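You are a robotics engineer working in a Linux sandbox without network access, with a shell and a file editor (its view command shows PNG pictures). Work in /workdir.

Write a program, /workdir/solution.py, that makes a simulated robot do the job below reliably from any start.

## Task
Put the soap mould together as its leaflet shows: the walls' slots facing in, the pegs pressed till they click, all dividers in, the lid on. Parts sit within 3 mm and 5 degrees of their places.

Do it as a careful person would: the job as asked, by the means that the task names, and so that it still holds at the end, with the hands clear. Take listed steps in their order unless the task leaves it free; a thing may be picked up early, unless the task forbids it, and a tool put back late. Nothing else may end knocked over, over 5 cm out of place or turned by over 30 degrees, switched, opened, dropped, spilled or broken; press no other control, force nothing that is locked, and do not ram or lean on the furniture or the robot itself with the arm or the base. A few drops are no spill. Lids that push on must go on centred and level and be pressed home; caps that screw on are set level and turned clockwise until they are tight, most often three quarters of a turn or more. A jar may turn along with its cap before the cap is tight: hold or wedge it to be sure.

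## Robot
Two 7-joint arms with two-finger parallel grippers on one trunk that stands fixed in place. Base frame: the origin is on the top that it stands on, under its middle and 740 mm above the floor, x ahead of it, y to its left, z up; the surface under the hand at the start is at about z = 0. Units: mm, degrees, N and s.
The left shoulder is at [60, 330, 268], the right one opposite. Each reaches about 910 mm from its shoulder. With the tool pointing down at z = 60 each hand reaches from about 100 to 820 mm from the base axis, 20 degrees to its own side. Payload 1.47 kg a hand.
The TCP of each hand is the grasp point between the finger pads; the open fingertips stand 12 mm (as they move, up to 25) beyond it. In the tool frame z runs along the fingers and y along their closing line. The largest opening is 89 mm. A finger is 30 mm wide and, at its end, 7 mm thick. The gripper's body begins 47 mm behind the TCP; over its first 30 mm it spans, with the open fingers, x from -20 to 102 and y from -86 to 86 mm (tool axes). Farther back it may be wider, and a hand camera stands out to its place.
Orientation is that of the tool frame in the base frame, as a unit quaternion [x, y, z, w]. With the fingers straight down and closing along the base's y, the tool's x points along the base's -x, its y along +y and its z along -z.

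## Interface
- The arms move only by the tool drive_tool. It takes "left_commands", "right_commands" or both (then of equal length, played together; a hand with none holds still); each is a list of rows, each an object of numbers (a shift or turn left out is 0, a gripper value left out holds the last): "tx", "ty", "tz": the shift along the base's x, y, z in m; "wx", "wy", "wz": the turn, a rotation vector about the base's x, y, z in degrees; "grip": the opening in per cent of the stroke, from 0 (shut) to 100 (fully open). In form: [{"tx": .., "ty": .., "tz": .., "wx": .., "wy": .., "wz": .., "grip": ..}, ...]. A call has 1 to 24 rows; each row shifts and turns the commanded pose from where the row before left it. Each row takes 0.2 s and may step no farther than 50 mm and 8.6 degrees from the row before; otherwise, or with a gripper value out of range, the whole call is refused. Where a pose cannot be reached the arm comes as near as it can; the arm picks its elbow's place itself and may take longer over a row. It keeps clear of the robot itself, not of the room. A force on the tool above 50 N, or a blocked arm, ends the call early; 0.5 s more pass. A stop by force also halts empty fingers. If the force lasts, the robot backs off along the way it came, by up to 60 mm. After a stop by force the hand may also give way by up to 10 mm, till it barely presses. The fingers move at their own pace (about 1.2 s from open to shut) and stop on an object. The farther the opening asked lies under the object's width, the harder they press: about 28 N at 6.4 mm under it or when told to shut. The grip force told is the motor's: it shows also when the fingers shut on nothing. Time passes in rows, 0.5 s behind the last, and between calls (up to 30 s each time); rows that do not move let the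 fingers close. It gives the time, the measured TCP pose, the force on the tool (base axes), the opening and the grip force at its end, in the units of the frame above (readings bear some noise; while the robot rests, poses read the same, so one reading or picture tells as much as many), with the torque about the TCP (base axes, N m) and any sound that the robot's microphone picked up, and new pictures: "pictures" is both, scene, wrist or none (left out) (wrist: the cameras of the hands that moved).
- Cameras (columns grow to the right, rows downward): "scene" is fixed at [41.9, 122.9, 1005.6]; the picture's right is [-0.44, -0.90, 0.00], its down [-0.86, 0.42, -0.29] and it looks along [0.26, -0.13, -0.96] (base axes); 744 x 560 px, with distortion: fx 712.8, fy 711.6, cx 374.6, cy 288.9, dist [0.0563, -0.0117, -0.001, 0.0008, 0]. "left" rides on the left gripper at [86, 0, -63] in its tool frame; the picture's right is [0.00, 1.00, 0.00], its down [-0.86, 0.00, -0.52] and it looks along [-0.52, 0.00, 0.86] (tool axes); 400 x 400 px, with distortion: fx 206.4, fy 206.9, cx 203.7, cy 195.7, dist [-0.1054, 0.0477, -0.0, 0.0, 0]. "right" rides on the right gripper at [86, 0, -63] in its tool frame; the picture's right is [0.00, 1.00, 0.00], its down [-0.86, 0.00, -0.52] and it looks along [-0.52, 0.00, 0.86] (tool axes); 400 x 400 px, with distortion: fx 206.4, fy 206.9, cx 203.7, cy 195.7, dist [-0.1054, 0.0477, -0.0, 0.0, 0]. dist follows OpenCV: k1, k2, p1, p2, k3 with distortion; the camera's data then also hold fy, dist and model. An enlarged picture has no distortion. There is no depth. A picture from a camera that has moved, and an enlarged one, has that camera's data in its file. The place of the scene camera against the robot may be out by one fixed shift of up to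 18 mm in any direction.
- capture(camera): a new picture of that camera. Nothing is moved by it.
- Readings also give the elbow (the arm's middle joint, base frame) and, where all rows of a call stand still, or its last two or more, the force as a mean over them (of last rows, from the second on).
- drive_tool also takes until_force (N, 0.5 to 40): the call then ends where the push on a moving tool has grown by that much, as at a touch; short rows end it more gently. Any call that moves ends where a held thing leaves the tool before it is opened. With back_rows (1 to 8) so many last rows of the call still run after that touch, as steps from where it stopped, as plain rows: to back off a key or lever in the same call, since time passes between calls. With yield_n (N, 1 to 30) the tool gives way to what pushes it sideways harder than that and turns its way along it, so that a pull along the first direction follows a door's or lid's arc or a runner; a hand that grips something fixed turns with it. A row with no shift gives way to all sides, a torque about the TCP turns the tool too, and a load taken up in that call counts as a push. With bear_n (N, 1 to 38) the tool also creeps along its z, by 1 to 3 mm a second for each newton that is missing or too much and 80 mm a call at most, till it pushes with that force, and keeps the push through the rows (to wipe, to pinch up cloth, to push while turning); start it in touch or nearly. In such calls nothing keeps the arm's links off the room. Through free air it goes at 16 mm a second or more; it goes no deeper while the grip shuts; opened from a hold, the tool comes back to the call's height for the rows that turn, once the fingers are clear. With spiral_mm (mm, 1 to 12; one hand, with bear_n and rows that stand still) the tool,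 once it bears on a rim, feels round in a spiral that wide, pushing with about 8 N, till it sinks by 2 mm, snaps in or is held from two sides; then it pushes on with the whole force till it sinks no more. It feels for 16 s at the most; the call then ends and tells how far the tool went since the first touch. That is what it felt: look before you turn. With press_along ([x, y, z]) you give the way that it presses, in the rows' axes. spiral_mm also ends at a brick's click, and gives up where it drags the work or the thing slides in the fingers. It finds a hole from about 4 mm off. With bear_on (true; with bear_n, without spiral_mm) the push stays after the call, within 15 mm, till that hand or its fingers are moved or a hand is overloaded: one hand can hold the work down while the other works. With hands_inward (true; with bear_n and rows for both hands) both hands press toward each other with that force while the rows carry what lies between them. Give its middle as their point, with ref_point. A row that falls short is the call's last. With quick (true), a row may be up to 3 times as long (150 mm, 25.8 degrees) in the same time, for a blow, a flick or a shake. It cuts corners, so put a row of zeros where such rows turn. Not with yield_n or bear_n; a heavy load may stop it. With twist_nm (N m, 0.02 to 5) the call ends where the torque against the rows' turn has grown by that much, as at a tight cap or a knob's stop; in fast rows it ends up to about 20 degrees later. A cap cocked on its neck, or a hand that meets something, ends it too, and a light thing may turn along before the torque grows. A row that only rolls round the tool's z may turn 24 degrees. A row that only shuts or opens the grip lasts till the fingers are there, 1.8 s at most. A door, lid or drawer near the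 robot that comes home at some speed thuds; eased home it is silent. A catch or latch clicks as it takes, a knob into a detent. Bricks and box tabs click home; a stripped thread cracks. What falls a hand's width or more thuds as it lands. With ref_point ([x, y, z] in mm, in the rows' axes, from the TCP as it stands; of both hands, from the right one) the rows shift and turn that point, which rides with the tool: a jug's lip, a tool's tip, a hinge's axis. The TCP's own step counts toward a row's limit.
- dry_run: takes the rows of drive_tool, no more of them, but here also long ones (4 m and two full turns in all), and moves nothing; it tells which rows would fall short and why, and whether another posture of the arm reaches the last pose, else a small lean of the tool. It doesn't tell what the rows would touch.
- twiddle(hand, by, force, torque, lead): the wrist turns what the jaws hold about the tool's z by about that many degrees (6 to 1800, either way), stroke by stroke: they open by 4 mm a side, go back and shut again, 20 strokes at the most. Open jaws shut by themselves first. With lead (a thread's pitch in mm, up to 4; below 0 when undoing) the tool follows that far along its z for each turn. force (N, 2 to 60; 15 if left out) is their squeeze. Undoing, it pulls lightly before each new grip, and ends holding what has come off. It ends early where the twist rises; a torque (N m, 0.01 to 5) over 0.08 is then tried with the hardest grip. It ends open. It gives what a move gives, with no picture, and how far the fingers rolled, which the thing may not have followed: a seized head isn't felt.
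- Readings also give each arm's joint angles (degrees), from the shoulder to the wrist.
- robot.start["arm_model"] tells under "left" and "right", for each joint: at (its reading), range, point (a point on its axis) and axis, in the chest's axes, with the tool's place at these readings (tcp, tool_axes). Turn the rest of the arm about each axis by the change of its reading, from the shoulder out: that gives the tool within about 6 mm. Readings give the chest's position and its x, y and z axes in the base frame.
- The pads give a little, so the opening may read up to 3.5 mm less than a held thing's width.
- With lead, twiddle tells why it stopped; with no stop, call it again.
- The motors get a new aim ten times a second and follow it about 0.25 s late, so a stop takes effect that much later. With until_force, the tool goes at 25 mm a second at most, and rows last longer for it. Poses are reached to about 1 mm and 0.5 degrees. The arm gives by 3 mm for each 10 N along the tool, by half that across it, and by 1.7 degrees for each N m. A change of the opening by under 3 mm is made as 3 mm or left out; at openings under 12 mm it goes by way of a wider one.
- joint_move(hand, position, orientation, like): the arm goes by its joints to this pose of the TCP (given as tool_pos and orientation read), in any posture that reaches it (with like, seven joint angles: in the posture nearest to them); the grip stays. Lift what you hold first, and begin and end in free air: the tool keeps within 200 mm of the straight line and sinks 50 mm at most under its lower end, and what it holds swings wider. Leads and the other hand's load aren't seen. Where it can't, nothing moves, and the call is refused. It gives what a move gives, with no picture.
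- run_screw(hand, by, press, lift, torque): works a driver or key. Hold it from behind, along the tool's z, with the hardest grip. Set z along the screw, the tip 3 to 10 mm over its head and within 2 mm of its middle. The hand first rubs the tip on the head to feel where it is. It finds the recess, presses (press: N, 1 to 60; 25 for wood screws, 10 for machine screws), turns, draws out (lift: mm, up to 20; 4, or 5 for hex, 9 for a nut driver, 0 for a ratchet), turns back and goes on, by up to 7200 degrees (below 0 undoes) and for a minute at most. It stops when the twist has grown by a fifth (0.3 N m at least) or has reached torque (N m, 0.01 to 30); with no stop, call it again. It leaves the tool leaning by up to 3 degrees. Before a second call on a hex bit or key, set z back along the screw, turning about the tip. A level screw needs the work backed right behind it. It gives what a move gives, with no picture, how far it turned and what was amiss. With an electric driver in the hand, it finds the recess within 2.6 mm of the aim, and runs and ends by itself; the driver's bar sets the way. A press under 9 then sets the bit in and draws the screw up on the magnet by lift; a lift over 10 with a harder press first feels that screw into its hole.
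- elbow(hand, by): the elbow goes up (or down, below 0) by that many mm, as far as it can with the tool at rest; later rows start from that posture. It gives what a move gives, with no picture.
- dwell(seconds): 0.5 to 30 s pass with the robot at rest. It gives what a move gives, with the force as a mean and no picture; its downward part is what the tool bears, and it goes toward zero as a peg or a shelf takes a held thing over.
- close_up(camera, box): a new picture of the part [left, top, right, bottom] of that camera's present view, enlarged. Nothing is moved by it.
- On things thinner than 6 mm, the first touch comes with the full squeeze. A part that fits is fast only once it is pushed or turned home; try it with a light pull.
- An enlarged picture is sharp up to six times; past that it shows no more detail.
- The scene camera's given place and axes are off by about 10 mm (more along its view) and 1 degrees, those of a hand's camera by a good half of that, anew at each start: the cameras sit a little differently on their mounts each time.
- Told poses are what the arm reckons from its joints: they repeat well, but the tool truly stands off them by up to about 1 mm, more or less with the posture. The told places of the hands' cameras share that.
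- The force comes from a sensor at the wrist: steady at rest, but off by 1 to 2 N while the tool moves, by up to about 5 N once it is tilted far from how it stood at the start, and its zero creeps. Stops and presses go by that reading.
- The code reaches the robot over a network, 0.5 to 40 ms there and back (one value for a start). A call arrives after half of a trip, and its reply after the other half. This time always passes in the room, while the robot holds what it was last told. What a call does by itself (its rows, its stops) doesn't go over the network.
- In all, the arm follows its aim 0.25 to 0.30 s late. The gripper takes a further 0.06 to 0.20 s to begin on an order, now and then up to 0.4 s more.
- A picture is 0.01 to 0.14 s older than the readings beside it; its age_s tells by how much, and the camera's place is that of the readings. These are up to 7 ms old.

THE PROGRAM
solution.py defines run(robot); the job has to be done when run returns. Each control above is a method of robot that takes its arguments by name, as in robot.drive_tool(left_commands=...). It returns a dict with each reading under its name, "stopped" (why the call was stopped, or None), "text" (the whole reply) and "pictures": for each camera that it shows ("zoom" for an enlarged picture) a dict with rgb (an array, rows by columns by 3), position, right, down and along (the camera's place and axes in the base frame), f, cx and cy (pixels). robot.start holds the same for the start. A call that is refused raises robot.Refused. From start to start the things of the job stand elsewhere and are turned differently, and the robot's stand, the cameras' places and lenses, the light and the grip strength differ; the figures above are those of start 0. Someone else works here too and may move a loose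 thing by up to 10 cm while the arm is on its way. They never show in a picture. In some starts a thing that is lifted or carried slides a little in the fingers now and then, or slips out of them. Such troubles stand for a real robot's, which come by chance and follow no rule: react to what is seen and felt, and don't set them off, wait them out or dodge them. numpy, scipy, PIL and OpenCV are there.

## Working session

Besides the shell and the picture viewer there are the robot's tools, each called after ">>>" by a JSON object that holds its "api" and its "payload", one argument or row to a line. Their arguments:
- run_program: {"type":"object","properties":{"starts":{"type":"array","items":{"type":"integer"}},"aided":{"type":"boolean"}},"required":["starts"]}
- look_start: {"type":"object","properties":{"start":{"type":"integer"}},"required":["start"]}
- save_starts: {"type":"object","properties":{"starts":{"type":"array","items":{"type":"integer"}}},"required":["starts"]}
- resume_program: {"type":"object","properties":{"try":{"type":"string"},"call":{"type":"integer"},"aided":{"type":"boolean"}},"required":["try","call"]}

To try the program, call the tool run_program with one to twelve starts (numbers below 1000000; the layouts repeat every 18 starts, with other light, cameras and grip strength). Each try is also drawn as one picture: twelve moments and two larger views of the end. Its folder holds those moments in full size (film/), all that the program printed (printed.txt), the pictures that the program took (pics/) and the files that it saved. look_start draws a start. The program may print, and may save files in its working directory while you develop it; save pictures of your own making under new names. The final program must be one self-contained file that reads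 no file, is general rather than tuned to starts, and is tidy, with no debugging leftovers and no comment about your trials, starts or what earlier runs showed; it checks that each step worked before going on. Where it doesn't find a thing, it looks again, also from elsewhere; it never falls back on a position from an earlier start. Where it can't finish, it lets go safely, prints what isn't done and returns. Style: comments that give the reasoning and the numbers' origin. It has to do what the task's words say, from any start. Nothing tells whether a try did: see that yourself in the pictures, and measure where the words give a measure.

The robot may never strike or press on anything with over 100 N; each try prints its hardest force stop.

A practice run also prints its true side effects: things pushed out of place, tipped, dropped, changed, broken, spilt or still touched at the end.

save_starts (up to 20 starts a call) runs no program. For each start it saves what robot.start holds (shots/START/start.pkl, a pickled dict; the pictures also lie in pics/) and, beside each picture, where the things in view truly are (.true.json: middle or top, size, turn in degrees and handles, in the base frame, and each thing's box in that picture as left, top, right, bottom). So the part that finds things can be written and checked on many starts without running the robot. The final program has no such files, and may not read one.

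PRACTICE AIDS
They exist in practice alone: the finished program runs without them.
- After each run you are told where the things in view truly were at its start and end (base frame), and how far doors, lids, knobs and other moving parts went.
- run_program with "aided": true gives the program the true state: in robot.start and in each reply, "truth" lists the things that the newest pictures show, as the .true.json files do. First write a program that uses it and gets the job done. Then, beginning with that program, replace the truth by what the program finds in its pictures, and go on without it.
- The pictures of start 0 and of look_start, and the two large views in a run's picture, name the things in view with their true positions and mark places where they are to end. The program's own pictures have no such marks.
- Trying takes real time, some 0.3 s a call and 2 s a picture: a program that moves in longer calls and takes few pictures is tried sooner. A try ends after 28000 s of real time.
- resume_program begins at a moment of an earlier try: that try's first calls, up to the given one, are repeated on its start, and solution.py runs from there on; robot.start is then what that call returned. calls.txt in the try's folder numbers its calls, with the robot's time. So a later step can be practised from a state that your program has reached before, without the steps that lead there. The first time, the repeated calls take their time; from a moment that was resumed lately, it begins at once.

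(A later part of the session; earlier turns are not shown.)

```bash
cd /workdir && sed -n 850,1250p built.py
```

```text
        self.sign = 1 if side == "left" else -1
        chest = frame(*readings["chest axes"], readings["chest position"])
        self.model = Kinematics(readings["arm_model"][side], chest)
        self.mount = np.eye(4)  # the camera's true pose in its told frame
        self.lens = View(readings["pictures"][side], self.mount)
        self.aim = self.pose  # the commanded pose, from which drive_tool's rows go on
        self.load = None      # the held part, with its pose in the tool frame
        self.width = 0.0      # its width between the fingers
        self.refused = []     # poses that the robot would not go to
        self.reply = {}
        # Out to its own side with the elbow over the column, it leaves the table to the other arm.
        self.parking = shift(380, 600 * self.sign, 330) @ DOWN
        self.parked_skeleton = self.model.skeleton(self.model.posture(self.parking))
        # Postures in the open, between the columns and the leaflet, for going round either.
        self.hubs = [self.model.posture(shift(x, y * self.sign, 260) @ DOWN)
                     for x, y in ((350, 330), (280, 150), (340, 480))]

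    def read(self, name):
        return np.array(self.readings[f"{self.side}_{name}"], float)

    @property
    def pose(self):
        axes = Rotation.from_quat(self.read("orientation")).as_matrix()
        return frame(*axes.T, self.read("tool_pos"))

    @property
    def opening(self):
        return float(self.read("opening"))

    def grips(self, width):
        """Whether the fingers rest on something that wide; their pads give by up to 3.5 mm."""
        return max(width - 4.5, 1.5) < self.opening < width + 2

    @property
    def held(self):
        """The held part, with its pose in the base frame."""
        return self.load and Thing(self.load.shape, self.pose @ self.load.pose)

    def contact(self):
        """The middle of where the held part lies on the pads, in the tool frame."""
        pads = np.array([(x, 0, fingertip(self.width) - z) for x in range(-14, 15, 2) for z in range(30)])
        gaps = self.load.distance(pads)
        return pads[gaps <= max(gaps.min(), 0)].mean(0)

    def outward(self, point):
        """The direction from the shoulder to the point, as an angle."""
        x, y, _ = point - self.model.shoulder
        return float(np.degrees(np.arctan2(y, x)))

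    def call(self, control, **arguments):
        self.reply = getattr(self.robot, control)(**arguments)
        self.readings.update(self.reply)
        return self.reply["stopped"]

    def rows(self, goals, stride):
        """Rows that lead from the aim through the goals in straight lines."""
        rows = []
        for start, end in zip([self.aim] + goals, goals):
            by, spin = between(start, end)
            count = int(np.ceil(max(length(by) / stride, length(spin) / 8.0, 1.0) - 1e-6))
            values = (np.r_[by / 1000, spin] / count).tolist()
            rows += [dict(zip(("tx", "ty", "tz", "wx", "wy", "wz"), values))] * count
        return rows

    def drive(self, goal, stride=30.0, **options):
        """Go straight to the goal at `stride` mm a row. Returns why the move stopped, or None."""
        rows, (by, spin) = self.rows([goal], stride), between(self.aim, goal)
        for first in range(0, len(rows), 24):
            commands = {f"{self.side}_commands": rows[first:first + 24]}
            stopped = self.call("drive_tool", **commands, **options)
            if stopped:  # after a touch the aim stays on the line, as far along as the tool got
                share = np.clip(between(self.aim, self.pose)[0] @ by / max(by @ by, 1.0), 0, 1)
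                self.aim = self.pose if "measured" in stopped else moved(self.aim, share * by, share * spin)
                return stopped
        self.aim = goal
        return None

    def move(self, goal, stride=30.0):
        """Go through free air."""
        stopped = self.drive(goal, stride)
        if "out of reach" in self.reply["text"] and apart(self.pose, goal)[0] > 6:
            self.aim = self.pose
            raise OutOfReach(f"the {self.side} arm falls short")
        if stopped:
            raise Trouble(f"the {self.side} hand did not get through: {stopped}")
        if apart(self.pose, goal)[0] > 2.5:  # a search leaves the aim a little off
            self.aim = self.pose

    def feel(self, goal, stride=2.0):
        """Go slowly until the goal or a touch. The sensor errs by up to 2 N while moving."""
        return self.drive(goal, stride, until_force=3.5)

    def press(self, height, force):
        """Press down in steps till the tool is at this height or pushes with this force (after a
        click, with 16 N at most), then ease off. Returns whether it clicked.

        The arm gives by 0.5 mm a newton and swerves outward by a quarter of that. This would jam
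        a part in its guides, so each step also goes inward, gives way to the side force and
        makes up for half of the drift."""
        start = self.pose[:3, 3]
        inward, clicked, last = -turn(EZ, self.outward(start))[:3, 0], False, start[2]
        for _ in range(25):
            push, sunk, last = self.read("ft_force"), last - self.pose[2, 3], self.pose[2, 3]
            if last < height or push[2] > force:
                break
            step = np.clip(0.5 * (force - push[2]) + 0.5, 1.0, 3.5)
            aside = (0.25 * ((step - sunk) * inward + push) + 0.5 * (start - self.pose[:3, 3])) * (1, 1, 0)
            self.drive(moved(self.aim, aside - step * EZ), stride=1.5)
            if any(word in self.reply["text"].partition("heard:")[2] for word in ("snap", "click")):
                clicked, force = True, min(force, 16.0)
        self.drive(moved(self.aim, between(self.aim, self.pose)[0]))
        return clicked

    def search(self, radius):
        """Bear on the rim under the held part and feel round for the way in."""
        self.call("drive_tool", **{f"{self.side}_commands": [{"tz": 0.0}] * 4}, bear_n=7.0,
                  press_along=[0, 0, -1], spiral_mm=radius)
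        self.aim = self.pose

    def can_drive(self, *goals):
        reply = self.robot.dry_run(**{f"{self.side}_commands": self.rows(list(goals), 25.0)})
        return "fall short" not in reply["text"]

    def jump(self, goal, joints):
        """Go to the pose by the joints, in the posture nearest to these angles; free air only.
        A wide swing that the robot refuses is made in halves."""
        try:
            stopped = self.call("joint_move", hand=self.side, position=goal[:3, 3].tolist(),
                                orientation=Rotation.from_matrix(goal[:3, :3]).as_quat().tolist(),
                                like=joints.tolist())
        except self.robot.Refused as refusal:
            halfway = (self.read("joint angles") + joints) / 2
            if np.abs(joints - halfway).max() < 15:
                raise OutOfReach(f"the {self.side} arm cannot get there: {refusal}") from None
            self.jump(self.model.forward(halfway)[0], halfway)
            self.jump(goal, joints)
            return
        self.aim = self.pose if stopped else goal
        if stopped:
            raise Trouble(f"the {self.side} arm stopped on its way: {stopped}")

    def grip(self, opening):
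        if abs(opening - self.opening) > 1:
            row = {"grip": float(np.clip(100 * opening / STROKE, 0, 100))}
            self.call("drive_tool", **{f"{self.side}_commands": [row]})

    def let_go(self, opening):
        self.grip(opening)
        self.load = None

    def picture(self, window, *hands):
        """The window (left, top, right, bottom) of the camera's view, enlarged."""
        reply = self.robot.close_up(camera=self.side, box=[int(v) for v in window])
        blockers = [(gripper_boxes(hand.opening), hand.pose) for hand in hands]
        return View(reply["pictures"]["zoom"], self.mount, [(finger_boxes(self.opening), self.pose), *blockers])

    def cover(self, points, grain, *hands):
        """Enlarged pictures, of about `grain` mm a pixel, of those points that are in view.
        `hands` are other arms that show in them."""
        local = apply(inv(self.pose @ CAMERA @ self.mount), points)
        pixels = self.lens.pixels(local)
        seen = self.lens.shows(pixels) & (local[:, 2] > 20)
        if not seen.any():
            return []
        pixels, width = pixels[seen], self.lens.size.min()
        scale = self.lens.focal[0] / np.median(local[seen, 2])
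        side = np.clip(grain * scale, 1 / 6, 1) * width
        low = np.maximum(pixels.min(0) - 0.1 * side, 0)
        span = np.minimum(pixels.max(0) + 0.1 * side, self.lens.size) - low
        pitch = span / np.ceil(span / side)
        cells = np.unique(np.floor((pixels - low) / pitch), axis=0)
        corners = np.clip(low + (cells + 0.5) * pitch - side / 2, 0, self.lens.size - side)
        return [self.picture([*corner, *(corner + side)], *hands) for corner in corners]


def viewpoint(eye, target, yaw):
    """The tool pose that puts the camera at `eye` and the target in the middle of what the
    fingers leave free (12 degrees off the tool's axis). The camera stands out toward `yaw`."""
    sight = unit(np.subtract(target, eye, dtype=float))
    sideways = unit(np.cross(sight, turn(EZ, yaw)[:3, 0]))
    gaze = frame(np.cross(sideways, sight), sideways, sight, eye)
    return gaze @ turn(EY, 12) @ shift(*-CAMERA[:3, 3])


# ---------------------------------------------------------------------------
# What is known to be on the table.
# ---------------------------------------------------------------------------

AREA = ((40, -700), (760, 700))  # the part of the table that the arms reach well
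SURE = 0.55                      # support from which a fit is taken for the real thing
ROUGH = (4, 4, 4, 5, 3, 2)       # slack of a guess from the area search
ROUGH_PEG = (4, 4, 4, 0.1, 10, 12)
ROUGH_LEVEL = (4, 4, 1, 0.2, 0.2, 1.5)  # the same for a thing that stands flat on the table


def best_of(fits):
    return max(fits, key=lambda fit: fit.evidence)


def ranked(guesses):
    return [pose for _, pose in sorted(guesses, key=lambda guess: -guess[0])]


def levelled(pose):
    return shift(*pose[:2, 3]) @ turn(EZ, yaw_of(pose))


def fit_part(shape, pose, views, solids):
    """A side wall's outline is the same from both faces, so it is tried with its slots on either."""
    fit = Fit(shape, pose, views, solids, ROUGH_PEG if shape is PEG else ROUGH)
    if shape is not SIDE:
        return fit
    return best_of([fit, Fit(shape, fit.pose @ turn(EZ, 180), views, solids, ROUGH, search=False)])


def flat_guesses(kind, volume):
    """Poses of a part that rests on the table or on a tray: the best of each attitude in turn."""
    lists = [ranked(guess for floor in (0, TRAY_TOP)
                    for guess in volume.guesses(kind.shape, resting(kind.shape, attitude, floor), 30))
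             for attitude in kind.attitudes]
    return [pose for poses in zip(*lists) for pose in poses]


def leaning_guesses(kind, volume):
    """Poses of a part rolled to any angle, with its ends at any heights that the kit offers."""
    shape, found = kind.shape, []
    span = (shape.high - shape.low).max()
    rolled = ([turn(EY, 90)] if shape is PEG
              else [turn(EX, roll) for roll in range(0, 360 if shape is END else 181, 18)])
    for attitude, rise, floor in itertools.product(rolled, range(-60, 61, 12),
                                                   (0, TRAY_TOP, 18, 25, 40, 55, WALL_TOP)):
        if abs(rise) < span and floor + abs(rise) <= WALL_TOP + 10:
            pitched = turn(EY, np.degrees(np.arcsin(rise / span))) @ attitude
            found += volume.guesses(shape, resting(shape, pitched, floor), 2, quick=True)
    return ranked(found)


def find_leaflet(views):
    """The leaflet faces the robot. Being white, it is bluer just inside its rim than outside."""
    rim = LEAFLET.points[LEAFLET.points[:, 1] == 0][::7]
    inward = -12 * np.trunc((rim - LEAFLET.middle) / (LEAFLET.high - LEAFLET.middle)) * (1, 0, 1)
    places = np.array([(x, y, 0) for x in range(400, 820, 12) for y in range(-450, 460, 12)])
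    best = (-np.inf, None)
    for yaw in range(-122, -57, 4):
        rest = turn(EZ, yaw) @ resting(LEAFLET, turn(EX, LEAFLET_LEAN), 0)
        score = np.zeros(len(places))
        for view in views:
            blue, shown = [], True
            for points in (rim + inward, rim - inward):
                points = (places[:, None] + apply(rest, points)).reshape(-1, 3)
                pixels = view.pixels(apply(inv(view.pose), points))
                shown = shown & view.shows(pixels)
                columns, rows = np.clip(pixels, 0, view.size - 1).astype(int).T
                blue.append(view.rgb[rows, columns, 2].astype(int))
            score += (np.clip(blue[0] - blue[1], -40, 40) * shown).reshape(len(places), -1).sum(1)
        if score.max() > best[0]:
            best = (score.max(), moved(rest, places[score.argmax()]))
    return Fit(LEAFLET, best[1], views, [], (8, 8, 1, 1, 0.2, 3))


class Scene:
    def __init__(self):
        self.mould = None  # the base with all that is built on it
        self.built = []    # (kind, number of its seat)
        self.stands = []   # rack, parts board and leaflet
        self.loose = []

    def things(self, *without):
        known = [TABLE, POSTS, self.mould, *self.stands, *self.loose]
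        return [thing for thing in known if thing and thing not in without]

    def solids(self, *without):
        return [thing.solid for thing in self.things(TABLE, *without)]

    def hidden(self, thing, eye):
        """The share of a thing's edges that the other things hide from the eye."""
        points = thing.points[::5]
        return np.any([ray_hits(apply(inv(pose), points), apply(inv(pose), eye), boxes, -1.0)
                       for boxes, pose in self.solids(thing)], axis=0).mean()

    def in_the_open(self, spot):
        """Whether a spot is neither under or behind the leaflet nor near the table's ends, which
        are 600 mm to either side of the leaflet."""
        across, behind, _ = apply(inv(levelled(self.stands[0].pose)), spot)
        return abs(across) < 500 and (behind < -30 or abs(across) > 250)

    def free_seats(self, kind):
        return [k for k in range(len(kind.seats)) if (kind, k) not in self.built]

    def parts(self, kind):
        return [thing for thing in self.loose if thing.shape is kind.shape]

    def missing(self, kind):
        return len(self.free_seats(kind)) - len(self.parts(kind))

    def nearest_seat(self, kind, pose):
        """How far a part stands at most beside and above the nearest free seat, and its number."""
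        core, corners, options = kind.shape.core, kind.shape.corners, []
        for number, twin in itertools.product(self.free_seats(kind), kind.twins):
            off = inv(self.mould.pose @ kind.seats[number] @ twin) @ pose
            options.append((np.hypot(*(apply(off, core) - core).T[:2]).max(),
                            np.abs(apply(off, corners) - corners)[:, 2].max(), number))
        return min(options)

    def build(self, kind, number, thing):
        self.loose.remove(thing)
        self.built.append((kind, number))
        self.mould.shape = self.mould.shape.joined(kind.shape, kind.seats[number])

    def sight_mould(self, volume, views, heights=(0,)):
        """The mould's best fit anywhere in the volume. Its two ends look alike as long as what
        is built on it is symmetric; then they keep their names."""
        shape = self.mould.shape if self.mould else BASE
        guesses = [guess for z in heights for guess in volume.guesses(shape, shift(z=z), 4)]
        fit = best_of(Fit(shape, pose, views, [], (4, 4, 6, 1, 1, 1.5)) for pose in ranked(guesses)[:5])
        if not self.mould or fit.pose[:3, 0] @ self.mould.pose[:3, 0] > 0:
            return fit
        turned = Fit(shape, fit.pose @ turn(EZ, 180), views, [], ROUGH_LEVEL, search=False)
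        return turned if turned.support > fit.support - 0.03 else fit

    def recognise(self, views, overviews):
        """Find everything anew, in enlarged and in wide pictures of the whole area."""
        volume = EdgeVolume(views, AREA)
        mould = self.sight_mould(volume, views)
        if mould.support > SURE:
            self.mould.pose = levelled(mould.pose)
        former, self.stands, self.loose = self.loose, [find_leaflet(overviews)], []
        for shape in (RACK, BOARD):
            self.stands.append(best_of(
                Fit(shape, pose @ turn(EZ, angle), views, self.solids(), ROUGH_LEVEL)
                for _, pose in volume.guesses(shape, np.eye(4), 1) for angle in (0, 180)))
        former += [Thing(PEG, self.stands[-1].pose @ shift(x, y, HOLDER_TOP - PEG_SHOULDER))
                   for x, y in HOLDER_HOLES]
        for red in (False, True):
            volume = EdgeVolume(views, AREA, red) if red else volume
            self.find_parts({kind: [thing.pose for thing in former if thing.shape is kind.shape]
                             + flat_guesses(kind, volume)
                             for kind in KINDS if kind.shape.red == red and self.missing(kind)}, views)

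    def hunt(self, kind, place, views):
        """Search around a place for a part that leans or lies on other things. If all of its
        kind seem found, the least sure of them has to hold its own against the new guesses."""
        rivals = sorted(self.parts(kind), key=lambda fit: fit.support)[:not self.missing(kind)]
        self.loose = [thing for thing in self.loose if thing not in rivals]
        volume = EdgeVolume(views, place[:2] + [[-140], [140]], kind.shape.red, self.things(TABLE, POSTS))
        self.find_parts({kind: [thing.pose for thing in rivals] + leaning_guesses(kind, volume)},
                        views, spare=25)
        self.loose += rivals[:self.missing(kind)]

    def taken(self, shape, pose):
        """Whether a part there would be under the leaflet, whose drawings and stand resemble
        parts, or inside something known. Over what it rests on, 3 mm allow for a poor height."""
        core, leaflet = apply(pose, shape.core), inv(self.stands[0].pose)
        covered = ray_hits(apply(leaflet, core), apply(leaflet, core[0] + 5000 * EZ), LEAFLET.boxes, 2.0)
        inside = ([thing.distance(core + 3 * EZ) < 0 for thing in self.things()]
                  + [thing.distance(core) < 1.5 for thing in self.loose])
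        return covered.mean() > 0.6 or np.mean(inside, axis=1).max() > 0.15

    def find_parts(self, guesses, views, spare=3):
        """Fit each kind's first guesses, accept the best fit of all, replace the fits that
        overlap it by the next guesses, and so on."""
        fits = {kind: [] for kind in guesses}
        while True:
            for kind, queue in guesses.items():
                shape, count = kind.shape, self.missing(kind)
                fits[kind] = [fit for fit in fits[kind] if count and not self.taken(shape, fit.pose)]
                while count and queue and len(fits[kind]) < (count + spare) * len(kind.attitudes):
                    pose = queue.pop(0)
                    if not self.taken(shape, pose):
                        fit = fit_part(shape, pose, views, self.solids())
                        fits[kind] += [] if self.taken(shape, fit.pose) else [fit]
            good = [(fit, kind) for kind in fits for fit in fits[kind] if fit.support > SURE]
            if not good:
                return
            fit, kind = max(good, key=lambda pair: pair[0].evidence)
            self.loose.append(fit)
            fits[kind].remove(fit)


# ---------------------------------------------------------------------------
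# Planning: which hand takes a part how, and along which way. Nothing moves here.
# Costs are rough marks of awkwardness; one mark is a lean of 15 degrees.
# ---------------------------------------------------------------------------

HOVER = 65.0         # the fingers stand this far off for the last look at a part
CARRY = WALL_TOP + 26  # height of a carried part's underside
PASSING, LAYING_DOWN = 2.0, 6.0  # costs of passing a part to the other hand, and of a detour


def lean_of(tool):
    return 180.0 - tilt_of(tool)


def at_height(pose, height):
    return moved(pose, EZ * (height - pose[2, 3]))


def raised(pose, height):
    return at_height(pose, max(height, pose[2, 3]))
```

```bash
cd /workdir && sed -n 1250,1620p built.py
```

```text
@functools.cache
def hand_shape(opening):
    return Shape(gripper_boxes(opening), step=6.0)


def finger_room(tool, width, things):
    """The opening with most room on both sides of the fingers, and that room. The fingertips
    may come close to what lies under them, so the tool is tried 3 mm short of its place."""
    rooms = [(min(gap, clearance(gripper_boxes(width + 2 * gap), tool @ shift(z=-3), things, 8.0)),
              width + 2 * gap) for gap in (7.0, 4.5, 3.0)]
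    most = max(rooms)[0]
    return next(pair for pair in rooms if pair[0] > most - 0.3)


def crampedness(room):
    return 1.5 * max(4.5 - room, 0) if room > 0.8 else np.inf


def shyness(tool, opening):
    """The cost of coming near the robot's columns. To within 4 mm, dry_run lets the finger pads
    and the camera come to 96 mm of their axes, and the gripper's body to 150 mm."""
    points = apply(tool, [(0, -opening / 2, 11), (0, opening / 2, 11), (86, 0, -96), (0, 0, -126)])
    distances = np.linalg.norm(points[:, None, :2] - [(60, -330), (60, 330), (0, 0)], axis=2)
    spare = (distances.min(1) - (96, 96, 96, 150)).min()
    return max(5 - spare, 0) if spare > -4 else np.inf


class Pick:
    """A way to take a part; `twin` is the turn of the part that the grip refers to."""

    def __init__(self, arm, thing, twin, grip, opening):
        self.arm, self.thing, self.twin, self.grip, self.opening = arm, thing, twin, grip, opening

    @property
    def tool(self):
        return self.thing.pose @ self.twin @ self.grip.pose


class Planner:
    def __init__(self, scene, arms):
        self.scene, self.arms = scene, arms
        self.failed = []  # (arm, tool pose) of the grips that did not work
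        self.sequel = functools.cache(self.sequel)  # cleared whenever something has moved

    def other(self, arm):
        return self.arms[arm is self.arms[0]]

    def strain(self, arm, *poses):
        """The cost of reaching these poses: far out or round, tightly folded, or with the elbow back
        or aside, is worse. The robot keeps the middle lines of its arms 180 to 220 mm apart."""
        costs = []
        for pose in poses:
            joints = arm.model.posture(pose)
            if joints is None or any(np.less(apart(pose, bad), (30, 12)).all() for bad in arm.refused):
                return np.inf
            gaps = arm.model.skeleton(joints)[:, None] - self.other(arm).parked_skeleton
            gap = np.linalg.norm(gaps, axis=2).min()
            if gap < 195:
                return np.inf
            reach = length((pose[:3, 3] - arm.model.shoulder)[:2])
            swing, lift, roll, fold, *_, wrist = joints
            costs.append(max(abs(swing) - 85, 0) / 15 + max(-lift - 55, 0) / 15 + abs(roll) / 45
                         + max(fold - 172, 0) / 10 + abs(wrist) / 300 + max(230 - gap, 0) / 20
                         + reach / 1000 + max(reach - 550, 0) / 60)
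        return max(costs)

    def room(self, arm, tool, things):
        """How clear the hand and what it holds would be of the things."""
        room = clearance(gripper_boxes(arm.opening), tool, things)
        if arm.load:
            room = clearance(arm.load.shape.boxes, tool @ arm.load.pose, things, max(room, 0))
        return room

    def obstacles(self, arm):
        other = self.other(arm)
        return self.scene.things() + [Thing(hand_shape(30), other.pose)] + [other.held] * bool(other.load)

    def route(self, arm, goal, onward):
        """A pose to rise to, and the (pose, joints) to go through by the joints from there. The arm
        arrives in a posture from which it can go straight on to the pose `onward`.

        The lowest clear way is taken. Where the hand or a long part would swing into something,
        the wrist makes its whole turn at one place along the way, or else at a hub off the way."""
        things, best, ahead = self.obstacles(arm), (4.0, None), arm.model.posture(onward)
        roll = 0.0 if ahead is None else np.clip(ahead[2], -30, 30)  # the robot adds what is lacking
        for detour, height in itertools.product((False, True), (0, 120, 160, 220, 300, 380)):
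            start, end = raised(arm.aim, height), raised(goal, height)
            first, last = arm.model.follow(arm.read("joint angles"), start), arm.model.posture(end, roll)
            if first is None or last is None:
                continue
            for place in arm.hubs if detour else (None, (first + last) / 2, last, first):
                stops = [] if place is None else [np.r_[place[:6], ends[6]] for ends in (first, last)]
                room = 30.0
                for a, b in zip([first] + stops, stops + [last]):
                    for joints in np.linspace(a, b, int(np.abs((b - a) / SWEEP_STEPS).max()) + 2):
                        if room > best[0]:
                            room = min(room, self.room(arm, arm.model.forward(joints)[0], things))
                if room > best[0]:
                    way = [(arm.model.forward(joints)[0], joints) for joints in stops]
                    best = (room, (start, way + [(end, last)]))
                if best[0] > 18:
                    return best[1]
        if not best[1]:
            raise OutOfReach(f"the {arm.side} hand has no clear way")
        return best[1]

    def lookout(self, arm, eyes, target):
        """A clear tool pose for looking at the target from the first of the eyes that allows one."""
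        for eye in eyes:
            poses = [viewpoint(eye, target, arm.outward(target) + yaw)
                     for yaw in (0, -60, 60, -120, 120)]
            for pose in sorted(poses, key=lambda tool: max(lean_of(tool), 28)):
                if self.strain(arm, pose) < 1.6 and self.room(arm, pose, self.scene.things()) > 25:
                    return pose
        return None

    def seating(self, arm, kind, load, width):
        """The cost, number and pose (in the base's frame) of the best seat for a part held so.
        The seat guides the hand, so the fingers need less room here than elsewhere."""
        options = []
        for number in self.scene.free_seats(kind):
            for twin in kind.twins[::max(len(kind.twins) // 4, 1)]:
                seat = kind.seats[number] @ twin
                tool = self.scene.mould.pose @ seat @ inv(load)
                cost = crampedness(finger_room(tool, width, self.scene.things())[0] + 1.5)
                if kind.shape is PEG:  # the camera should see the hole, not the wall before it
                    cost += 2 * ((seat @ inv(load))[0, 0] * seat[0, 3] < -50)
                if cost < np.inf:
                    cost += self.strain(arm, tool, moved(tool, EZ * (CARRY - seat[2, 3])))
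                options.append((cost, number, seat))
        return min(options, key=lambda option: option[0])

    def pressing(self, seat, near):
        """The arm and the tool pose whose shut fingertips rest on a peg that is home. They keep a
        little away from the end wall. The `near` arm is preferred."""
        end = turn(EZ, 0 if seat[0, 3] > 0 else 180)
        top, options = self.scene.mould.pose @ shift(*seat[:3, 3]) @ end @ shift(3, 0, PEG_TOP), []
        for arm, lean, yaw in itertools.product(self.arms, (0, 12), (0, 180)):
            tool = top @ turn(EY, -lean) @ turn(EZ, yaw) @ DOWN @ shift(z=-fingertip(0))
            cost = self.strain(arm, tool, moved(tool, HOVER * EZ)) + lean / 15 + yaw / 90
            options.append((cost + (arm is not near), arm, tool))
        return min(options, key=lambda option: option[0])[1:]

    def passing(self, giver, kind, load, width):
        """The cost, the part's pose in the air and the other hand's grip (its twin and itself)
        for passing on a part held so. The two hands lean toward each other."""
        taker, giving = self.other(giver), inv(load)
        hand = [Thing(hand_shape(width), giving)]
        options = []
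        for grip in kind.grips:
            if not grip.from_top or lean_of(grip.pose) > (16 if kind.shape is PEG else 1):
                continue
            cost = grip.cost + self.sequel(taker, kind, grip)
            for twin in kind.twins[::max(len(kind.twins) // 4, 1)]:
                taking = twin @ grip.pose
                room = clearance(finger_boxes(grip.width + 14), taking, hand, 8.0)
                if cost < np.inf and room > 2.5 and clearance(HAND_BODY, taking, hand, 8.0) > 5:
                    parallel = abs(taking[:3, 1] @ giving[:3, 1])  # crossed grips square it up
                    options.append((cost + parallel + (8 - room) / 8, twin, grip))
        places = sorted(((x, y, 150) for x in (330, 400) for y in range(-240, 241, 80)),
                        key=lambda place: abs(place[1] - 200 * giver.sign) / 10
                        - min(self.scene.mould.distance([np.multiply(place, (1, 1, 0))])[0], 90))
        for cost, twin, grip in sorted(options, key=lambda option: option[0])[:6]:
            taking = twin @ grip.pose
            up = unit(1e-6 * giving[:3, 0] - giving[:3, 2] - taking[:3, 2])  # hands in line: camera up
            across = unit(taking[:3, 2] - giving[:3, 2]) * giver.sign
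            attitude = inv(frame(np.cross(across, up), across, up, kind.shape.middle))
            for limit, place, yaw in itertools.product((1.1, 3.0), places[:6], (0, -30, 30)):
                pose = shift(*place) @ turn(EZ, yaw) @ attitude
                tools = [pose @ giving, pose @ taking]
                if (min(clearance(gripper_boxes(60), tool, self.scene.things()) for tool in tools) > 20
                        and clearance(kind.shape.boxes, pose, self.scene.things()) > 20
                        and all(self.strain(arm, tool, tool @ shift(z=-100)) < limit
                                for arm, tool in zip((giver, taker), tools))):
                    return cost, pose, twin, grip
        return np.inf, None, None, None

    def laying_down(self, arm, source):
        """The tool pose that lays the held part on the table or a tray, in the open and in both
        arms' reach, or else back at the pose `source`, where it was taken from."""
        held, things = arm.held, self.scene.things(TABLE)
        attitude = inv(level_axes(held.shape, held.pose)) @ held.pose
        attitude[:3, 3] = 0
        if held.shape is PEG and attitude[0, 2] > 0:  # tip outward, as the camera will be
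            attitude = turn(EZ, 180) @ attitude
        edges = np.vstack([thing.points for thing in things])
        spots = np.array([(x, y, 5.0) for x in range(160, 600, 20) for y in range(-420, 421, 20)])
        space = KDTree(edges[:, :2]).query(spots[:, :2])[0]
        own, others = (np.hypot(*(spots - who.model.shoulder).T[:2]) for who in (arm, self.other(arm)))
        cost = (np.abs(own - 330) / 5 + np.maximum(others - 580, 0) / 10
                + np.maximum(170 - POSTS.distance(spots), 0) / 3
                + np.linalg.norm(spots - held.middle, axis=1) / 20
                - np.minimum(space, length(held.shape.high - held.shape.low) / 2 + 35))
        spots = [spot for spot in spots[np.argsort(cost)] if self.scene.in_the_open(spot)][:60]
        for limit, spot, yaw in itertools.product((1.3, 3.0), spots, (0, -45, 45, -90, 90, 180)):
            floor = TRAY_TOP * any(stand.distance([spot]) < 0 for stand in self.scene.stands)
            pose = shift(*spot[:2]) @ turn(EZ, arm.outward(spot) + yaw) @ resting(held.shape, attitude, floor)
            tool = pose @ inv(arm.load.pose)
            if (Thing(held.shape, pose).distance(edges).min() > 15
                    and Thing(hand_shape(arm.width), tool).distance(edges).min() > 15
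                    and self.room(arm, tool, things) > -1
                    and shyness(tool, arm.width) + self.strain(arm, tool, moved(tool, 90 * EZ)) < limit):
                return tool
        return source @ inv(arm.load.pose)

    def sequel(self, arm, kind, grip):
        """The cost of getting a part from this grip into its seat."""
        plan = self.seating if grip.from_top else self.passing
        return plan(arm, kind, inv(grip.pose), grip.width)[0]

    def pick(self, kind, things, bound=25.0):
        """The best way to take one of these parts, or None if each costs more than `bound`."""
        options = []
        for thing, twin, grip in itertools.product(things, kind.twins, kind.grips):
            lean = lean_of(thing.pose @ twin @ grip.pose)
            if lean < 48:
                options.append((grip.cost + lean / 15 + PASSING * (not grip.from_top), thing, twin, grip))
        best = None
        for cost, thing, twin, grip in sorted(options, key=lambda option: option[0]):
            if cost >= bound:
                break
            tool = thing.pose @ twin @ grip.pose
            room, opening = finger_room(tool, grip.width, self.scene.things(thing))
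            cost += crampedness(room) + shyness(tool, opening)
            if cost < bound:
                cost += 2 * self.scene.hidden(thing, (tool @ CAMERA)[:3, 3])
            for arm in self.arms:
                total = cost + sum(3 for who, pose in self.failed if who is arm and max(apart(pose, tool)) < 8)
                if total < bound:
                    total += self.strain(arm, tool, tool @ shift(z=-HOVER), moved(tool, CARRY * EZ))
                if total < bound:
                    total += min(self.sequel(arm, kind, grip) / 4, LAYING_DOWN)
                if total < bound:
                    best, bound = Pick(arm, thing, twin, grip, opening), total - 0.1
        return best

    def sliding(self, kind, thing):
        """For a part that the fingers cannot get at: the arm, the tool pose and the shift that
        draw it to where they can. It trails the fingertips, so these go ahead of its middle."""
        things, axes = self.scene.things(thing, TABLE), level_axes(thing.shape, thing.pose)
        half = np.abs(apply(inv(axes), thing.points)).max(0)
        for bound, distance, angle in itertools.product((8.0, 16.0), (40, 80, 140), range(0, 360, 90)):
            way, here = (axes @ turn(EZ, angle))[:3, 0], thing.pose
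            if not self.scene.in_the_open(thing.middle + distance * way):
                continue
            if any(clearance(thing.shape.boxes, moved(here, step * way + 2 * EZ), things, 2.0) < -1
                   for step in range(10, distance + 1, 10)):
                continue
            thing.pose = moved(here, distance * way)
            pick, thing.pose = self.pick(kind, [thing], bound), here
            options = []
            for arm, lead, lean, yaw in itertools.product(
                    self.arms if pick else [], (0, 0.35, 0.7), (0, 20, 35), (0, 90, -90)):
                tips = axes[:3, 3] + lead * half[angle // 90 % 2] * way + half[2] * EZ
                tool = (shift(*tips) @ turn(EZ, arm.outward(tips)) @ turn(EY, lean) @ turn(EZ, yaw)
                        @ DOWN @ shift(z=-fingertip(0)))
                tools = [moved(tool, share * distance * way + 6 * EZ) for share in (0, 0.5, 1)]
                if min(clearance(gripper_boxes(0), pose, things) for pose in tools) > 4:
                    cost = shyness(tool, 0) + self.strain(arm, *tools, moved(tool, HOVER * EZ))
                    options.append((cost + lean / 15, arm, tool, distance * way))
            if any(option[0] < np.inf for option in options):
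                return min(options, key=lambda option: option[0])[1:]
        raise Trouble("the fingers have no room to take it")


# ---------------------------------------------------------------------------
# The job.
# ---------------------------------------------------------------------------

# Camera places for looking over the left half of the table, as (eye, target, the way the camera
# stands out); the right half mirrors them. A second survey uses the second pair, and so on.
STATIONS = ((((480, 500, 440), (380, 330, 0), 50), ((230, 170, 440), (350, 260, 0), 180)),
            (((250, 560, 440), (350, 380, 0), 130), ((430, 110, 440), (390, 250, 0), -110)))
# Slack of a part between the fingers (tool axes): it can only slide and turn on the pads.
SNUG, SLID = (1.5, 0.6, 1.0, 0.3, 1.0, 0.3), (6, 0.6, 5, 0.3, 6, 0.3)
# A camera that is not yet calibrated may be centimetres off along its view, and so may the table.
SEEMING_HEIGHTS = range(-32, 33, 8)
OVERRUN = 12.0   # how far a part is lowered past its reckoned home, as it may sit higher in the grip
TOLERANCE = 3.0  # how far any end of a part may seem off its seat, as the task says
PATIENCE = 24    # steps spent on one part before the job is given up; two or three are usual


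def grid(xs, ys, z=20):
    return np.array([(x, y, z) for x in np.linspace(*xs, 13) for y in np.linspace(*ys, 13)])


class Job:
    def __init__(self, robot):
        readings = dict(robot.start)
        self.arms = [Arm(robot, side, readings) for side in ("left", "right")]
        self.scene = Scene()
        self.planner = Planner(self.scene, self.arms)
        self.uncalibrated = list(self.arms)
        self.surveys = 0
        self.surveyed = False   # whether all has gone as expected since the last survey
        self.last_place = None  # where the part being worked on was last known to be
        self.source = None      # the pose from which the part in hand was taken
        self.tries = 0          # how often the part in hand has been tried as it is held
        self.setbacks = (Trouble, robot.Refused)

    # --- moving about ---

    def go(self, arm, goal, onward=None):
        try:
            start, way = self.planner.route(arm, goal, goal if onward is None else onward)
            if start[2, 3] > arm.aim[2, 3] + 1:
                arm.move(start)
            for pose, joints in way:
                arm.jump(pose, joints)
            if arm.aim[2, 3] > goal[2, 3] + 0.1:
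                arm.move(goal)
        except OutOfReach:
            arm.refused.append(goal)
            raise

    def park(self, arm):
        if apart(arm.aim, arm.parking)[0] > 5:
            self.go(arm, arm.parking)

    def travel(self, arm, goal, onward=None):
        self.park(self.planner.other(arm))
        self.go(arm, goal, onward)

    def lift(self, arm):
        """Draw the held part straight up, slowly while it may still rub on its neighbours."""
        for height, stride in ((35, 8.0), (CARRY, 20.0)):
            rise = height - arm.held.points[:, 2].min()
            if rise > 3:
                arm.move(moved(arm.aim, rise * EZ), stride)

    # --- looking ---

    def look_from(self, arm, eyes, points, grain):
        for _ in range(3):
            pose = self.planner.lookout(arm, eyes, points.mean(0))
            if pose is None:
                break
            with contextlib.suppress(OutOfReach):
                self.travel(arm, pose)
                return arm.cover(points, grain)
        return []

    def look_with_either(self, eyes, points, grain):
        """The arm that is near and has a comfortable reach goes first."""
        target = points.mean(0)
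        arm = min(self.arms, key=lambda arm: abs(length(target - arm.model.shoulder) - 480)
                  + length(target - arm.pose[:3, 3]) / 4)
        return (self.look_from(arm, eyes, points, grain)
                or self.look_from(self.planner.other(arm), eyes, points, grain))

    def find_mould(self):
        """Search with a free hand around where it was, or at first in the middle of the table."""
        mould, arms = self.scene.mould, [arm for arm in self.arms if not arm.load]
        middle = np.array([*(mould.middle[:2] if mould else (330, 50)), 0])
        for arm, (x, y) in itertools.product(arms, ((-30, 10), (50, -130), (50, 130))):
            arm.grip(STROKE)
            views = self.look_from(arm, [middle + (x, y, 480)], middle + grid((-230, 230), (-270, 270)), 0.9)
            heights = SEEMING_HEIGHTS if arm in self.uncalibrated else (0,)
            fit = self.scene.sight_mould(EdgeVolume(views, AREA), views, heights)
            if fit.support > 0.6:
                self.scene.mould = Thing(fit.shape, levelled(fit.pose))
                return
        raise Trouble("the mould is not to be seen")

    def calibrate_camera(self, arm):
        """Look at the base from both sides, and with the wrist turned both ways."""
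        mould, sightings = self.scene.mould, []
        above = shift(*mould.middle[:2], 250) @ turn(EZ, arm.outward(mould.middle))
        for aside, yaw in ((130, 0), (-20, 120), (20, -120), (-130, 0)):
            poses = (above @ shift(-back, aside) @ turn(EZ, yaw) @ DOWN for back in (40, 90, 0, 140))
```

```bash
cd /workdir && sed -n 1620,2010p built.py
```

```text
            poses = (above @ shift(-back, aside) @ turn(EZ, yaw) @ DOWN for back in (40, 90, 0, 140))
            self.travel(arm, min(poses, key=lambda pose: max(self.planner.strain(arm, pose), 2)))
            views = arm.cover(mould.points, 1.0)
            around = mould.middle[:2] + [[-40], [40]]
            fit = self.scene.sight_mould(EdgeVolume(views, around), views, SEEMING_HEIGHTS)
            sightings += [(view, fit.pose) for view in views]
        mount, pose, misfit = calibrate(sightings, mould.pose)
        if misfit > 1.0:
            self.scene.mould = None
            raise Trouble("the pictures of the base do not agree")
        arm.mount[:], mould.pose = mount, pose

    def survey(self):
        """Look over the whole table and find everything on it."""
        views, overviews = [], []
        for arm in self.arms:
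            arm.grip(STROKE)
            mirror = np.array([1, arm.sign, 1])
            for eye, target, yaw in STATIONS[self.surveys % len(STATIONS)]:
                self.travel(arm, viewpoint(eye * mirror, target * mirror, yaw * arm.sign))
                views += arm.cover(grid((100, 660), (20, 620)) * mirror, 0.8)
                overviews.append(arm.picture([0, 0, *arm.lens.size]))
        self.surveys, self.surveyed = self.surveys + 1, True
        self.scene.recognise(views, overviews)

    def hunt(self, kind):
        """After a mishap, look closer where it happened, unless all of this kind show clearly."""
        clear = [fit for fit in self.scene.parts(kind) if fit.support > 0.72]
        if self.last_place is None or len(clear) == len(self.scene.free_seats(kind)):
            return
        place, views = self.last_place * (1, 1, 0), []
        for angle in range(0, 360, 120):
            eyes = [place + turn(EZ, angle + 50 * self.surveys)[:3, :3] @ (out, 0, 340) for out in (150, 80)]
            views += self.look_with_either(eyes, place + grid((-190, 190), (-190, 190)), 0.6)
        self.scene.hunt(kind, place, views)

    def look_around(self, thing):
        """Close pictures of a thing from both of its sides, from where most of it shows."""
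        axes, views = level_axes(thing.shape, thing.pose), []
        for side in BOTH:
            eyes = [apply(axes @ turn(EZ, side * angle), (out, 0, 230))
                    for out in (110, 50) for angle in (90, 55, 125, 15, 165)]
            eyes.sort(key=lambda eye: round(3 * self.scene.hidden(thing, eye)))
            views += self.look_with_either(eyes, thing.points, 0.35)
        return views

    def inspect(self, thing):
        views, solids = self.look_around(thing), self.scene.solids(thing)
        fit = fit_part(thing.shape, thing.pose, views, solids)
        fit = best_of([fit, fit_part(thing.shape, fit.pose, views, solids)])
        if fit.firmness < 0.48:
            raise Trouble("it is not where it was")
        thing.pose, self.last_place = fit.pose, fit.middle

    def see_part(self, arm, thing):
        """Measure a part from the hand that is about to take it. One camera place tells little
        about heights, so these stay as they are."""
        fit = Fit(thing.shape, thing.pose, arm.cover(thing.points, 0.3), self.scene.solids(thing),
                  (3, 3, 0.4, 0.3, 0.3, 2))
        if fit.amount < 5:  # hidden behind a neighbour; the grip will tell
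            return
        if fit.support < 0.45:
            raise Trouble("it is not where it was")
        thing.pose = fit.pose

    def see_load(self, arm, views, side_views=()):
        """Measure how the part sits between the fingers: as it did, sunk by its weight, or turned
        about where they hold it. Of a divider seen edge-on, only the first two can be told."""
        held, views = arm.held, [*views, *side_views]
        pads = arm.pose @ shift(*arm.contact())
        down = unit(pads[2, 1] * pads[:3, 1] - EZ)
        fit, *others = (Fit(held.shape, moved(held.pose, sag * down), views, [], SNUG, pads)
                        for sag in (0, 2.5, 5, 7.5, 10))
        edge_on = arm.width < 5 and not side_views
        if not edge_on:
            lost = max(each.firmness for each in [fit, *others]) < 0.55
            slides = itertools.product((0, 7), range(-60, 61, 5)) if lost else [(0, 0)]
            others += [Fit(held.shape, moved(pads, sag * down) @ turn(EY, angle) @ inv(pads) @ held.pose,
                           views, [], SLID, pads) for sag, angle in slides]
        other = max((other for other in others if other.amount >= fit.amount / 2),
                    key=lambda other: other.firmness, default=fit)
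        if other.firmness > fit.firmness + (0.08 if edge_on else 0.03):
            fit = other
        if fit.firmness < 0.45 or not arm.grips(arm.width):
            raise Trouble("it does not sit in the fingers as it should")
        arm.load.pose = inv(arm.pose) @ fit.pose

    def show_load(self, arm):
        """Hold the part out with its face toward the other hand's camera, and measure it."""
        watcher, views = self.planner.other(arm), []
        poses = (shift(300, 140 * arm.sign, 200) @ turn(EZ, yaw) @ DOWN for yaw in (0, 180))
        self.travel(arm, min(poses, key=lambda pose: self.planner.strain(arm, pose)))
        held = arm.held
        eyes = [held.middle + (x, 240 * watcher.sign, 170) for x in (0, 90, -60)]
        if (pose := self.planner.lookout(watcher, eyes, held.middle)) is not None:
            watcher.grip(STROKE)
            self.go(watcher, pose)
            views = watcher.cover(held.points, 0.35, arm)
        self.see_load(arm, arm.cover(held.points, 0.3), views)

    def see_mould(self, views, slack):
        """The mould's pose as these pictures show it. It is not levelled: the camera's own small
        errors then cancel against those of a part in the same pictures."""
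        mould = self.scene.mould
        fit = Fit(mould.shape, mould.pose, views, self.scene.solids(mould),
                  (slack, slack, 0.7, 0.2, 0.2, slack / 2))
        if fit.support < 0.5:
            raise Trouble("the mould is not where it was")
        mould.pose = levelled(fit.pose)
        return fit.pose

    # --- taking hold ---

    def fetch(self, kind):
        """Take up the handiest part of this kind, unless it turns out to be in its seat already."""
        self.planner.sequel.cache_clear()
        things = self.scene.parts(kind)
        if not things:
            raise Trouble("it is not to be seen")
        # A part that has come to lie on the mould is in the way of the others.
        things = [thing for thing in things if self.scene.mould.distance([thing.middle * (1, 1, 0)]) <= 0] or things
        first = len(things) > 1 and self.planner.pick(kind, things)
        thing = first.thing if first else things[self.surveys % len(things)]
        self.inspect(thing)
        beside, above, number = self.scene.nearest_seat(kind, thing.pose)
        if kind.shape is PEG and beside < 6 and above < 18:
            self.check_seat(self.press_peg(kind.seats[number]), kind, thing, number)
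        elif max(beside, above) < TOLERANCE:
            self.scene.build(kind, number, thing)
        elif pick := self.planner.pick(kind, [thing]):
            self.take(pick)
        else:
            self.slide(thing, *self.planner.sliding(kind, thing))

    def slide(self, thing, arm, tool, by):
        """Draw a part along under shut fingertips. 1.5 mm past the touch they bear with 7 N or so."""
        arm.grip(0)
        self.travel(arm, moved(tool, HOVER * EZ), tool)
        self.see_part(arm, thing)
        arm.move(moved(tool, 20 * EZ))
        arm.feel(moved(tool, -8 * EZ))
        arm.drive(moved(arm.aim, -1.5 * EZ))
        arm.drive(moved(arm.aim, by), stride=6.0, until_force=15.0)
        arm.move(moved(arm.aim, HOVER * EZ))
        thing.pose = moved(thing.pose, by)

    def close_on(self, arm, shape, grip, planned):
        """Shut the fingers on a part that was to be taken with the tool at `planned`."""
        arm.grip(max(grip.width - 10, 0))
        if not arm.grips(grip.width):
            raise Trouble("the fingers did not close on it")
        x, _, z = apply(inv(arm.pose), planned[:3, 3])
        arm.load, arm.width = Thing(shape, shift(x, 0, z) @ inv(grip.pose)), grip.width
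        self.tries = 0

    def take(self, pick):
        arm, thing = pick.arm, pick.thing
        self.planner.failed.append((arm, pick.tool))
        arm.grip(pick.opening)
        self.travel(arm, pick.tool @ shift(z=-HOVER), pick.tool)
        self.see_part(arm, thing)
        if not arm.can_drive(pick.tool, moved(pick.tool, CARRY * EZ)):
            arm.refused.append(pick.tool)
            raise Trouble("the arm cannot reach it that way")
        arm.move(pick.tool @ shift(z=-40))
        if not arm.feel(pick.tool @ shift(z=-6), stride=5.0):
            arm.feel(pick.tool, stride=1.0)  # the fingertips may meet the table
        # With its elbow bent to the stop, the arm stays up to 5 mm short without any touch.
        if apart(arm.pose, pick.tool)[0] > (3.5 if arm.reply["stopped"] else 6.0):
            raise Trouble("the fingers met something on their way")
        self.see_part(arm, thing)
        self.close_on(arm, thing.shape, pick.grip, pick.tool)
        self.scene.loose.remove(thing)
        self.source = arm.held.pose
        self.lift(arm)
        self.see_load(arm, arm.cover(arm.held.points, 0.3))
        self.planner.failed.pop()

    def pass_over(self, giver, kind, pose, twin, grip):
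        """Hand the part to the other hand, which takes it from its top."""
        taker = self.planner.other(giver)
        taker.grip(grip.width + 14)
        self.travel(giver, pose @ inv(giver.load.pose))
        self.go(taker, pose @ twin @ grip.pose @ shift(z=-100))
        taker.move(pose @ twin @ grip.pose @ shift(z=-45))
        views = taker.cover(giver.held.points, 0.25, giver)
        self.see_load(giver, giver.cover(giver.held.points, 0.25), views)
        # The two arms disagree by a millimetre or two, so the taker's own picture decides.
        fit = Fit(kind.shape, giver.held.pose, views, [], (1.5, 1.5, 1.5, 0.3, 0.3, 0.3))
        tool = fit.pose @ twin @ grip.pose
        taker.move(tool @ shift(z=-35))
        taker.feel(tool, stride=4.0)
        if apart(taker.pose, tool)[0] > 3.5:
            raise Trouble("the other hand did not get to it")
        self.close_on(taker, kind.shape, grip, tool)
        giver.let_go(giver.width + 14)
        giver.move(giver.aim @ shift(z=-80), stride=15.0)

    def release(self, arm, opening):
        thing = arm.held
        self.scene.loose.append(thing)
        self.last_place = thing.middle
        arm.let_go(opening)
        return thing

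    def lay_down(self, arm):
        tool = self.planner.laying_down(arm, self.source)
        self.travel(arm, moved(tool, 25 * EZ), tool)
        arm.feel(moved(tool, -1.5 * EZ))
        self.release(arm, arm.width + 14)
        arm.move(arm.aim @ shift(z=-HOVER))

    # --- building ---

    def look_past_load(self, arm):
        """Pictures of the mould and the held part, which is measured in them."""
        views = arm.cover(np.vstack([self.scene.mould.points, arm.held.points]), 0.3)
        self.see_load(arm, views)
        for view in views:
            view.blockers.append(arm.held.solid)
        return views

    def look_past_lid(self, arm):
        """The lid hides the whole mould, so it is held to one side and then to the other."""
        over = moved(arm.aim, (CARRY - arm.held.pose[2, 3]) * EZ)
        views = []
        arm.move(over)
        for side in BOTH:
            for aside in (over @ shift(0, side * y) for y in (80, 50)):
                if self.planner.room(arm, aside, self.scene.things()) > 12 and arm.can_drive(aside):
                    arm.move(aside)
                    views += self.look_past_load(arm)
                    break
        arm.move(over)
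        return views

    def line_up(self, arm, seat, height, slack):
        """Bring the held part this high over its seat, by pictures that show both. Returns the
        tool's height with the part home."""
        views = self.look_past_lid(arm) if arm.load.shape is LID else self.look_past_load(arm)
        goal = self.see_mould(views, slack) @ seat @ inv(arm.load.pose)
        arm.move(moved(goal, height * EZ), stride=8.0)
        return goal[2, 3]

    def lower(self, arm, home, short):
        """Lower the held part till it rests. Returns whether the tool is then less than `short` over
        its home. Where the part rubs on its guides, a light push helps it on; on a rim it doesn't."""
        while arm.grips(arm.width):
            if not arm.feel(at_height(arm.aim, home - OVERRUN)):
                raise Trouble("there is no seat under it")
            height = arm.pose[2, 3]
            if height < home + short:
                return True
            arm.press(height - 2.5, 8.0)
            if arm.pose[2, 3] > height - 1.5:
                return False
        raise Trouble("it has slipped out of the fingers")

    def seat(self, arm, kind, number, seat):
        goal = self.scene.mould.pose @ seat @ inv(arm.load.pose)
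        self.travel(arm, moved(goal, (CARRY - seat[2, 3]) * EZ), goal)
        home = self.line_up(arm, seat, kind.entry + 12, 5.0)
        if kind.shape is not LID:
            home = self.line_up(arm, seat, kind.entry + 4, 1.5)
        radii = [0, 1.5, 2.5, 4.0]
        while arm.pose[2, 3] > home + kind.short and not self.lower(arm, home, kind.short):
            if not radii:
                raise Trouble("it does not go in")
            radius = radii.pop(0)
            if radius:
                arm.search(radius)
            else:
                arm.move(moved(arm.aim, 5 * EZ))
                home = self.line_up(arm, seat, arm.pose[2, 3] - home - 2, 1.5)
        clicked = arm.press(home - OVERRUN, 10.0)
        thing = self.release(arm, finger_room(arm.pose, arm.width, self.scene.things())[1])
        if kind.shape is PEG and not clicked:
            arm.move(arm.aim @ shift(z=-38))
            arm = self.press_peg(seat, arm)
        else:
            arm.move(arm.aim @ shift(z=-HOVER), stride=15.0)
        self.check_seat(arm, kind, thing, number)

    def press_peg(self, seat, near=None):
        """A peg slides in the grip from about 17 N on, so shut fingertips press it home, with up
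        to 43 N (the robot stops at 50). Returns the arm that did it."""
        arm, home = self.planner.pressing(seat, near)
        arm.grip(0)
        above = moved(home, 22 * EZ)
        if max(apart(arm.aim, above)) > 40:
            self.travel(arm, moved(home, HOVER * EZ), home)
        arm.move(above)
        arm.feel(home, stride=3.0)
        arm.press(home[2, 3] - 4, 43.0)
        arm.move(moved(arm.aim, 50 * EZ))
        return arm

    def check_seat(self, arm, kind, thing, number):
        """See that the part is in its place; in doubt, look from both sides."""
        for look in (lambda: arm.cover(self.scene.mould.points, 0.4), lambda: self.look_around(thing)):
            with contextlib.suppress(Trouble):
                views = look()
                mould = self.see_mould(views, 3.0)
                fit = Fit(kind.shape, mould @ kind.seats[number], views, self.scene.solids(thing),
                          (1, 1, 3, 2, 2, 1))
                thing.pose = self.scene.mould.pose @ inv(mould) @ fit.pose
                beside, above, _ = self.scene.nearest_seat(kind, thing.pose)
                if fit.support > 0.5 and max(beside, above) < TOLERANCE:
                    self.scene.build(kind, number, thing)
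                    return
        raise Trouble("it does not sit in its place")

    def advance(self, kind):
        """Take the next step with a part of this kind, as things now stand."""
        if not self.scene.mould:
            self.find_mould()
        while self.uncalibrated:
            self.calibrate_camera(self.uncalibrated[0])
            self.uncalibrated.pop(0)
        arm = next((arm for arm in self.arms if arm.load), None)
        if not arm:
            if not self.surveyed:
                self.survey()
                self.hunt(kind)
            return self.fetch(kind)
        self.tries += 1
        if self.tries > 3:
            return self.lay_down(arm)
        if self.tries > 1:
            self.show_load(arm)
            self.find_mould()
        self.planner.sequel.cache_clear()
        for plan, act in ((self.planner.seating, self.seat), (self.planner.passing, self.pass_over)):
            cost, *way = plan(arm, kind, arm.load.pose, arm.width)
            if cost < np.inf:
                return act(arm, kind, *way)
        return self.lay_down(arm)

    def recover(self):
        """After a setback, bring the hands into free air with what they still hold."""
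        self.surveyed = False
        for arm in self.arms:
            if arm.load and not arm.grips(arm.width):
                self.last_place, arm.load = arm.held.middle, None
        for arm in sorted(self.arms, key=lambda arm: bool(arm.load)):
            if arm.load:
                self.lift(arm)
            elif self.planner.room(arm, arm.pose, self.planner.obstacles(arm)) < 25:
                if arm.opening > 1.5 and arm.read("gripper_force") > 5:
                    arm.grip(arm.opening + 10)
                arm.move(arm.aim @ shift(z=-HOVER), stride=15.0)

    def attempt(self, what, step, *arguments):
        """Take a step; if it fails, say so and recover. Returns whether it worked."""
        try:
            step(*arguments)
            return True
        except self.setbacks as setback:
            print(f"{what}: {setback}")
            with contextlib.suppress(*self.setbacks):
                self.recover()
            return False

    def add_part(self, kind):
        free = len(self.scene.free_seats(kind))
        for _ in range(PATIENCE):
            self.attempt(kind.name, self.advance, kind)
            if len(self.scene.free_seats(kind)) < free:
                self.last_place = None
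                return True
        return False

    def run(self):
        for kind in [kind for kind in KINDS for _ in self.scene.free_seats(kind)]:
            if not self.add_part(kind):
                print("Not done, still to go in:", ", ".join(
                    f"{len(self.scene.free_seats(left))} x {left.name}"
                    for left in KINDS if self.scene.free_seats(left)))
                break
        for arm in self.arms * 3:
            if not arm.load or self.attempt("letting go", self.lay_down, arm):
                self.attempt("clearing the hands", self.park, arm)


def run(robot):
    Job(robot).run()
```

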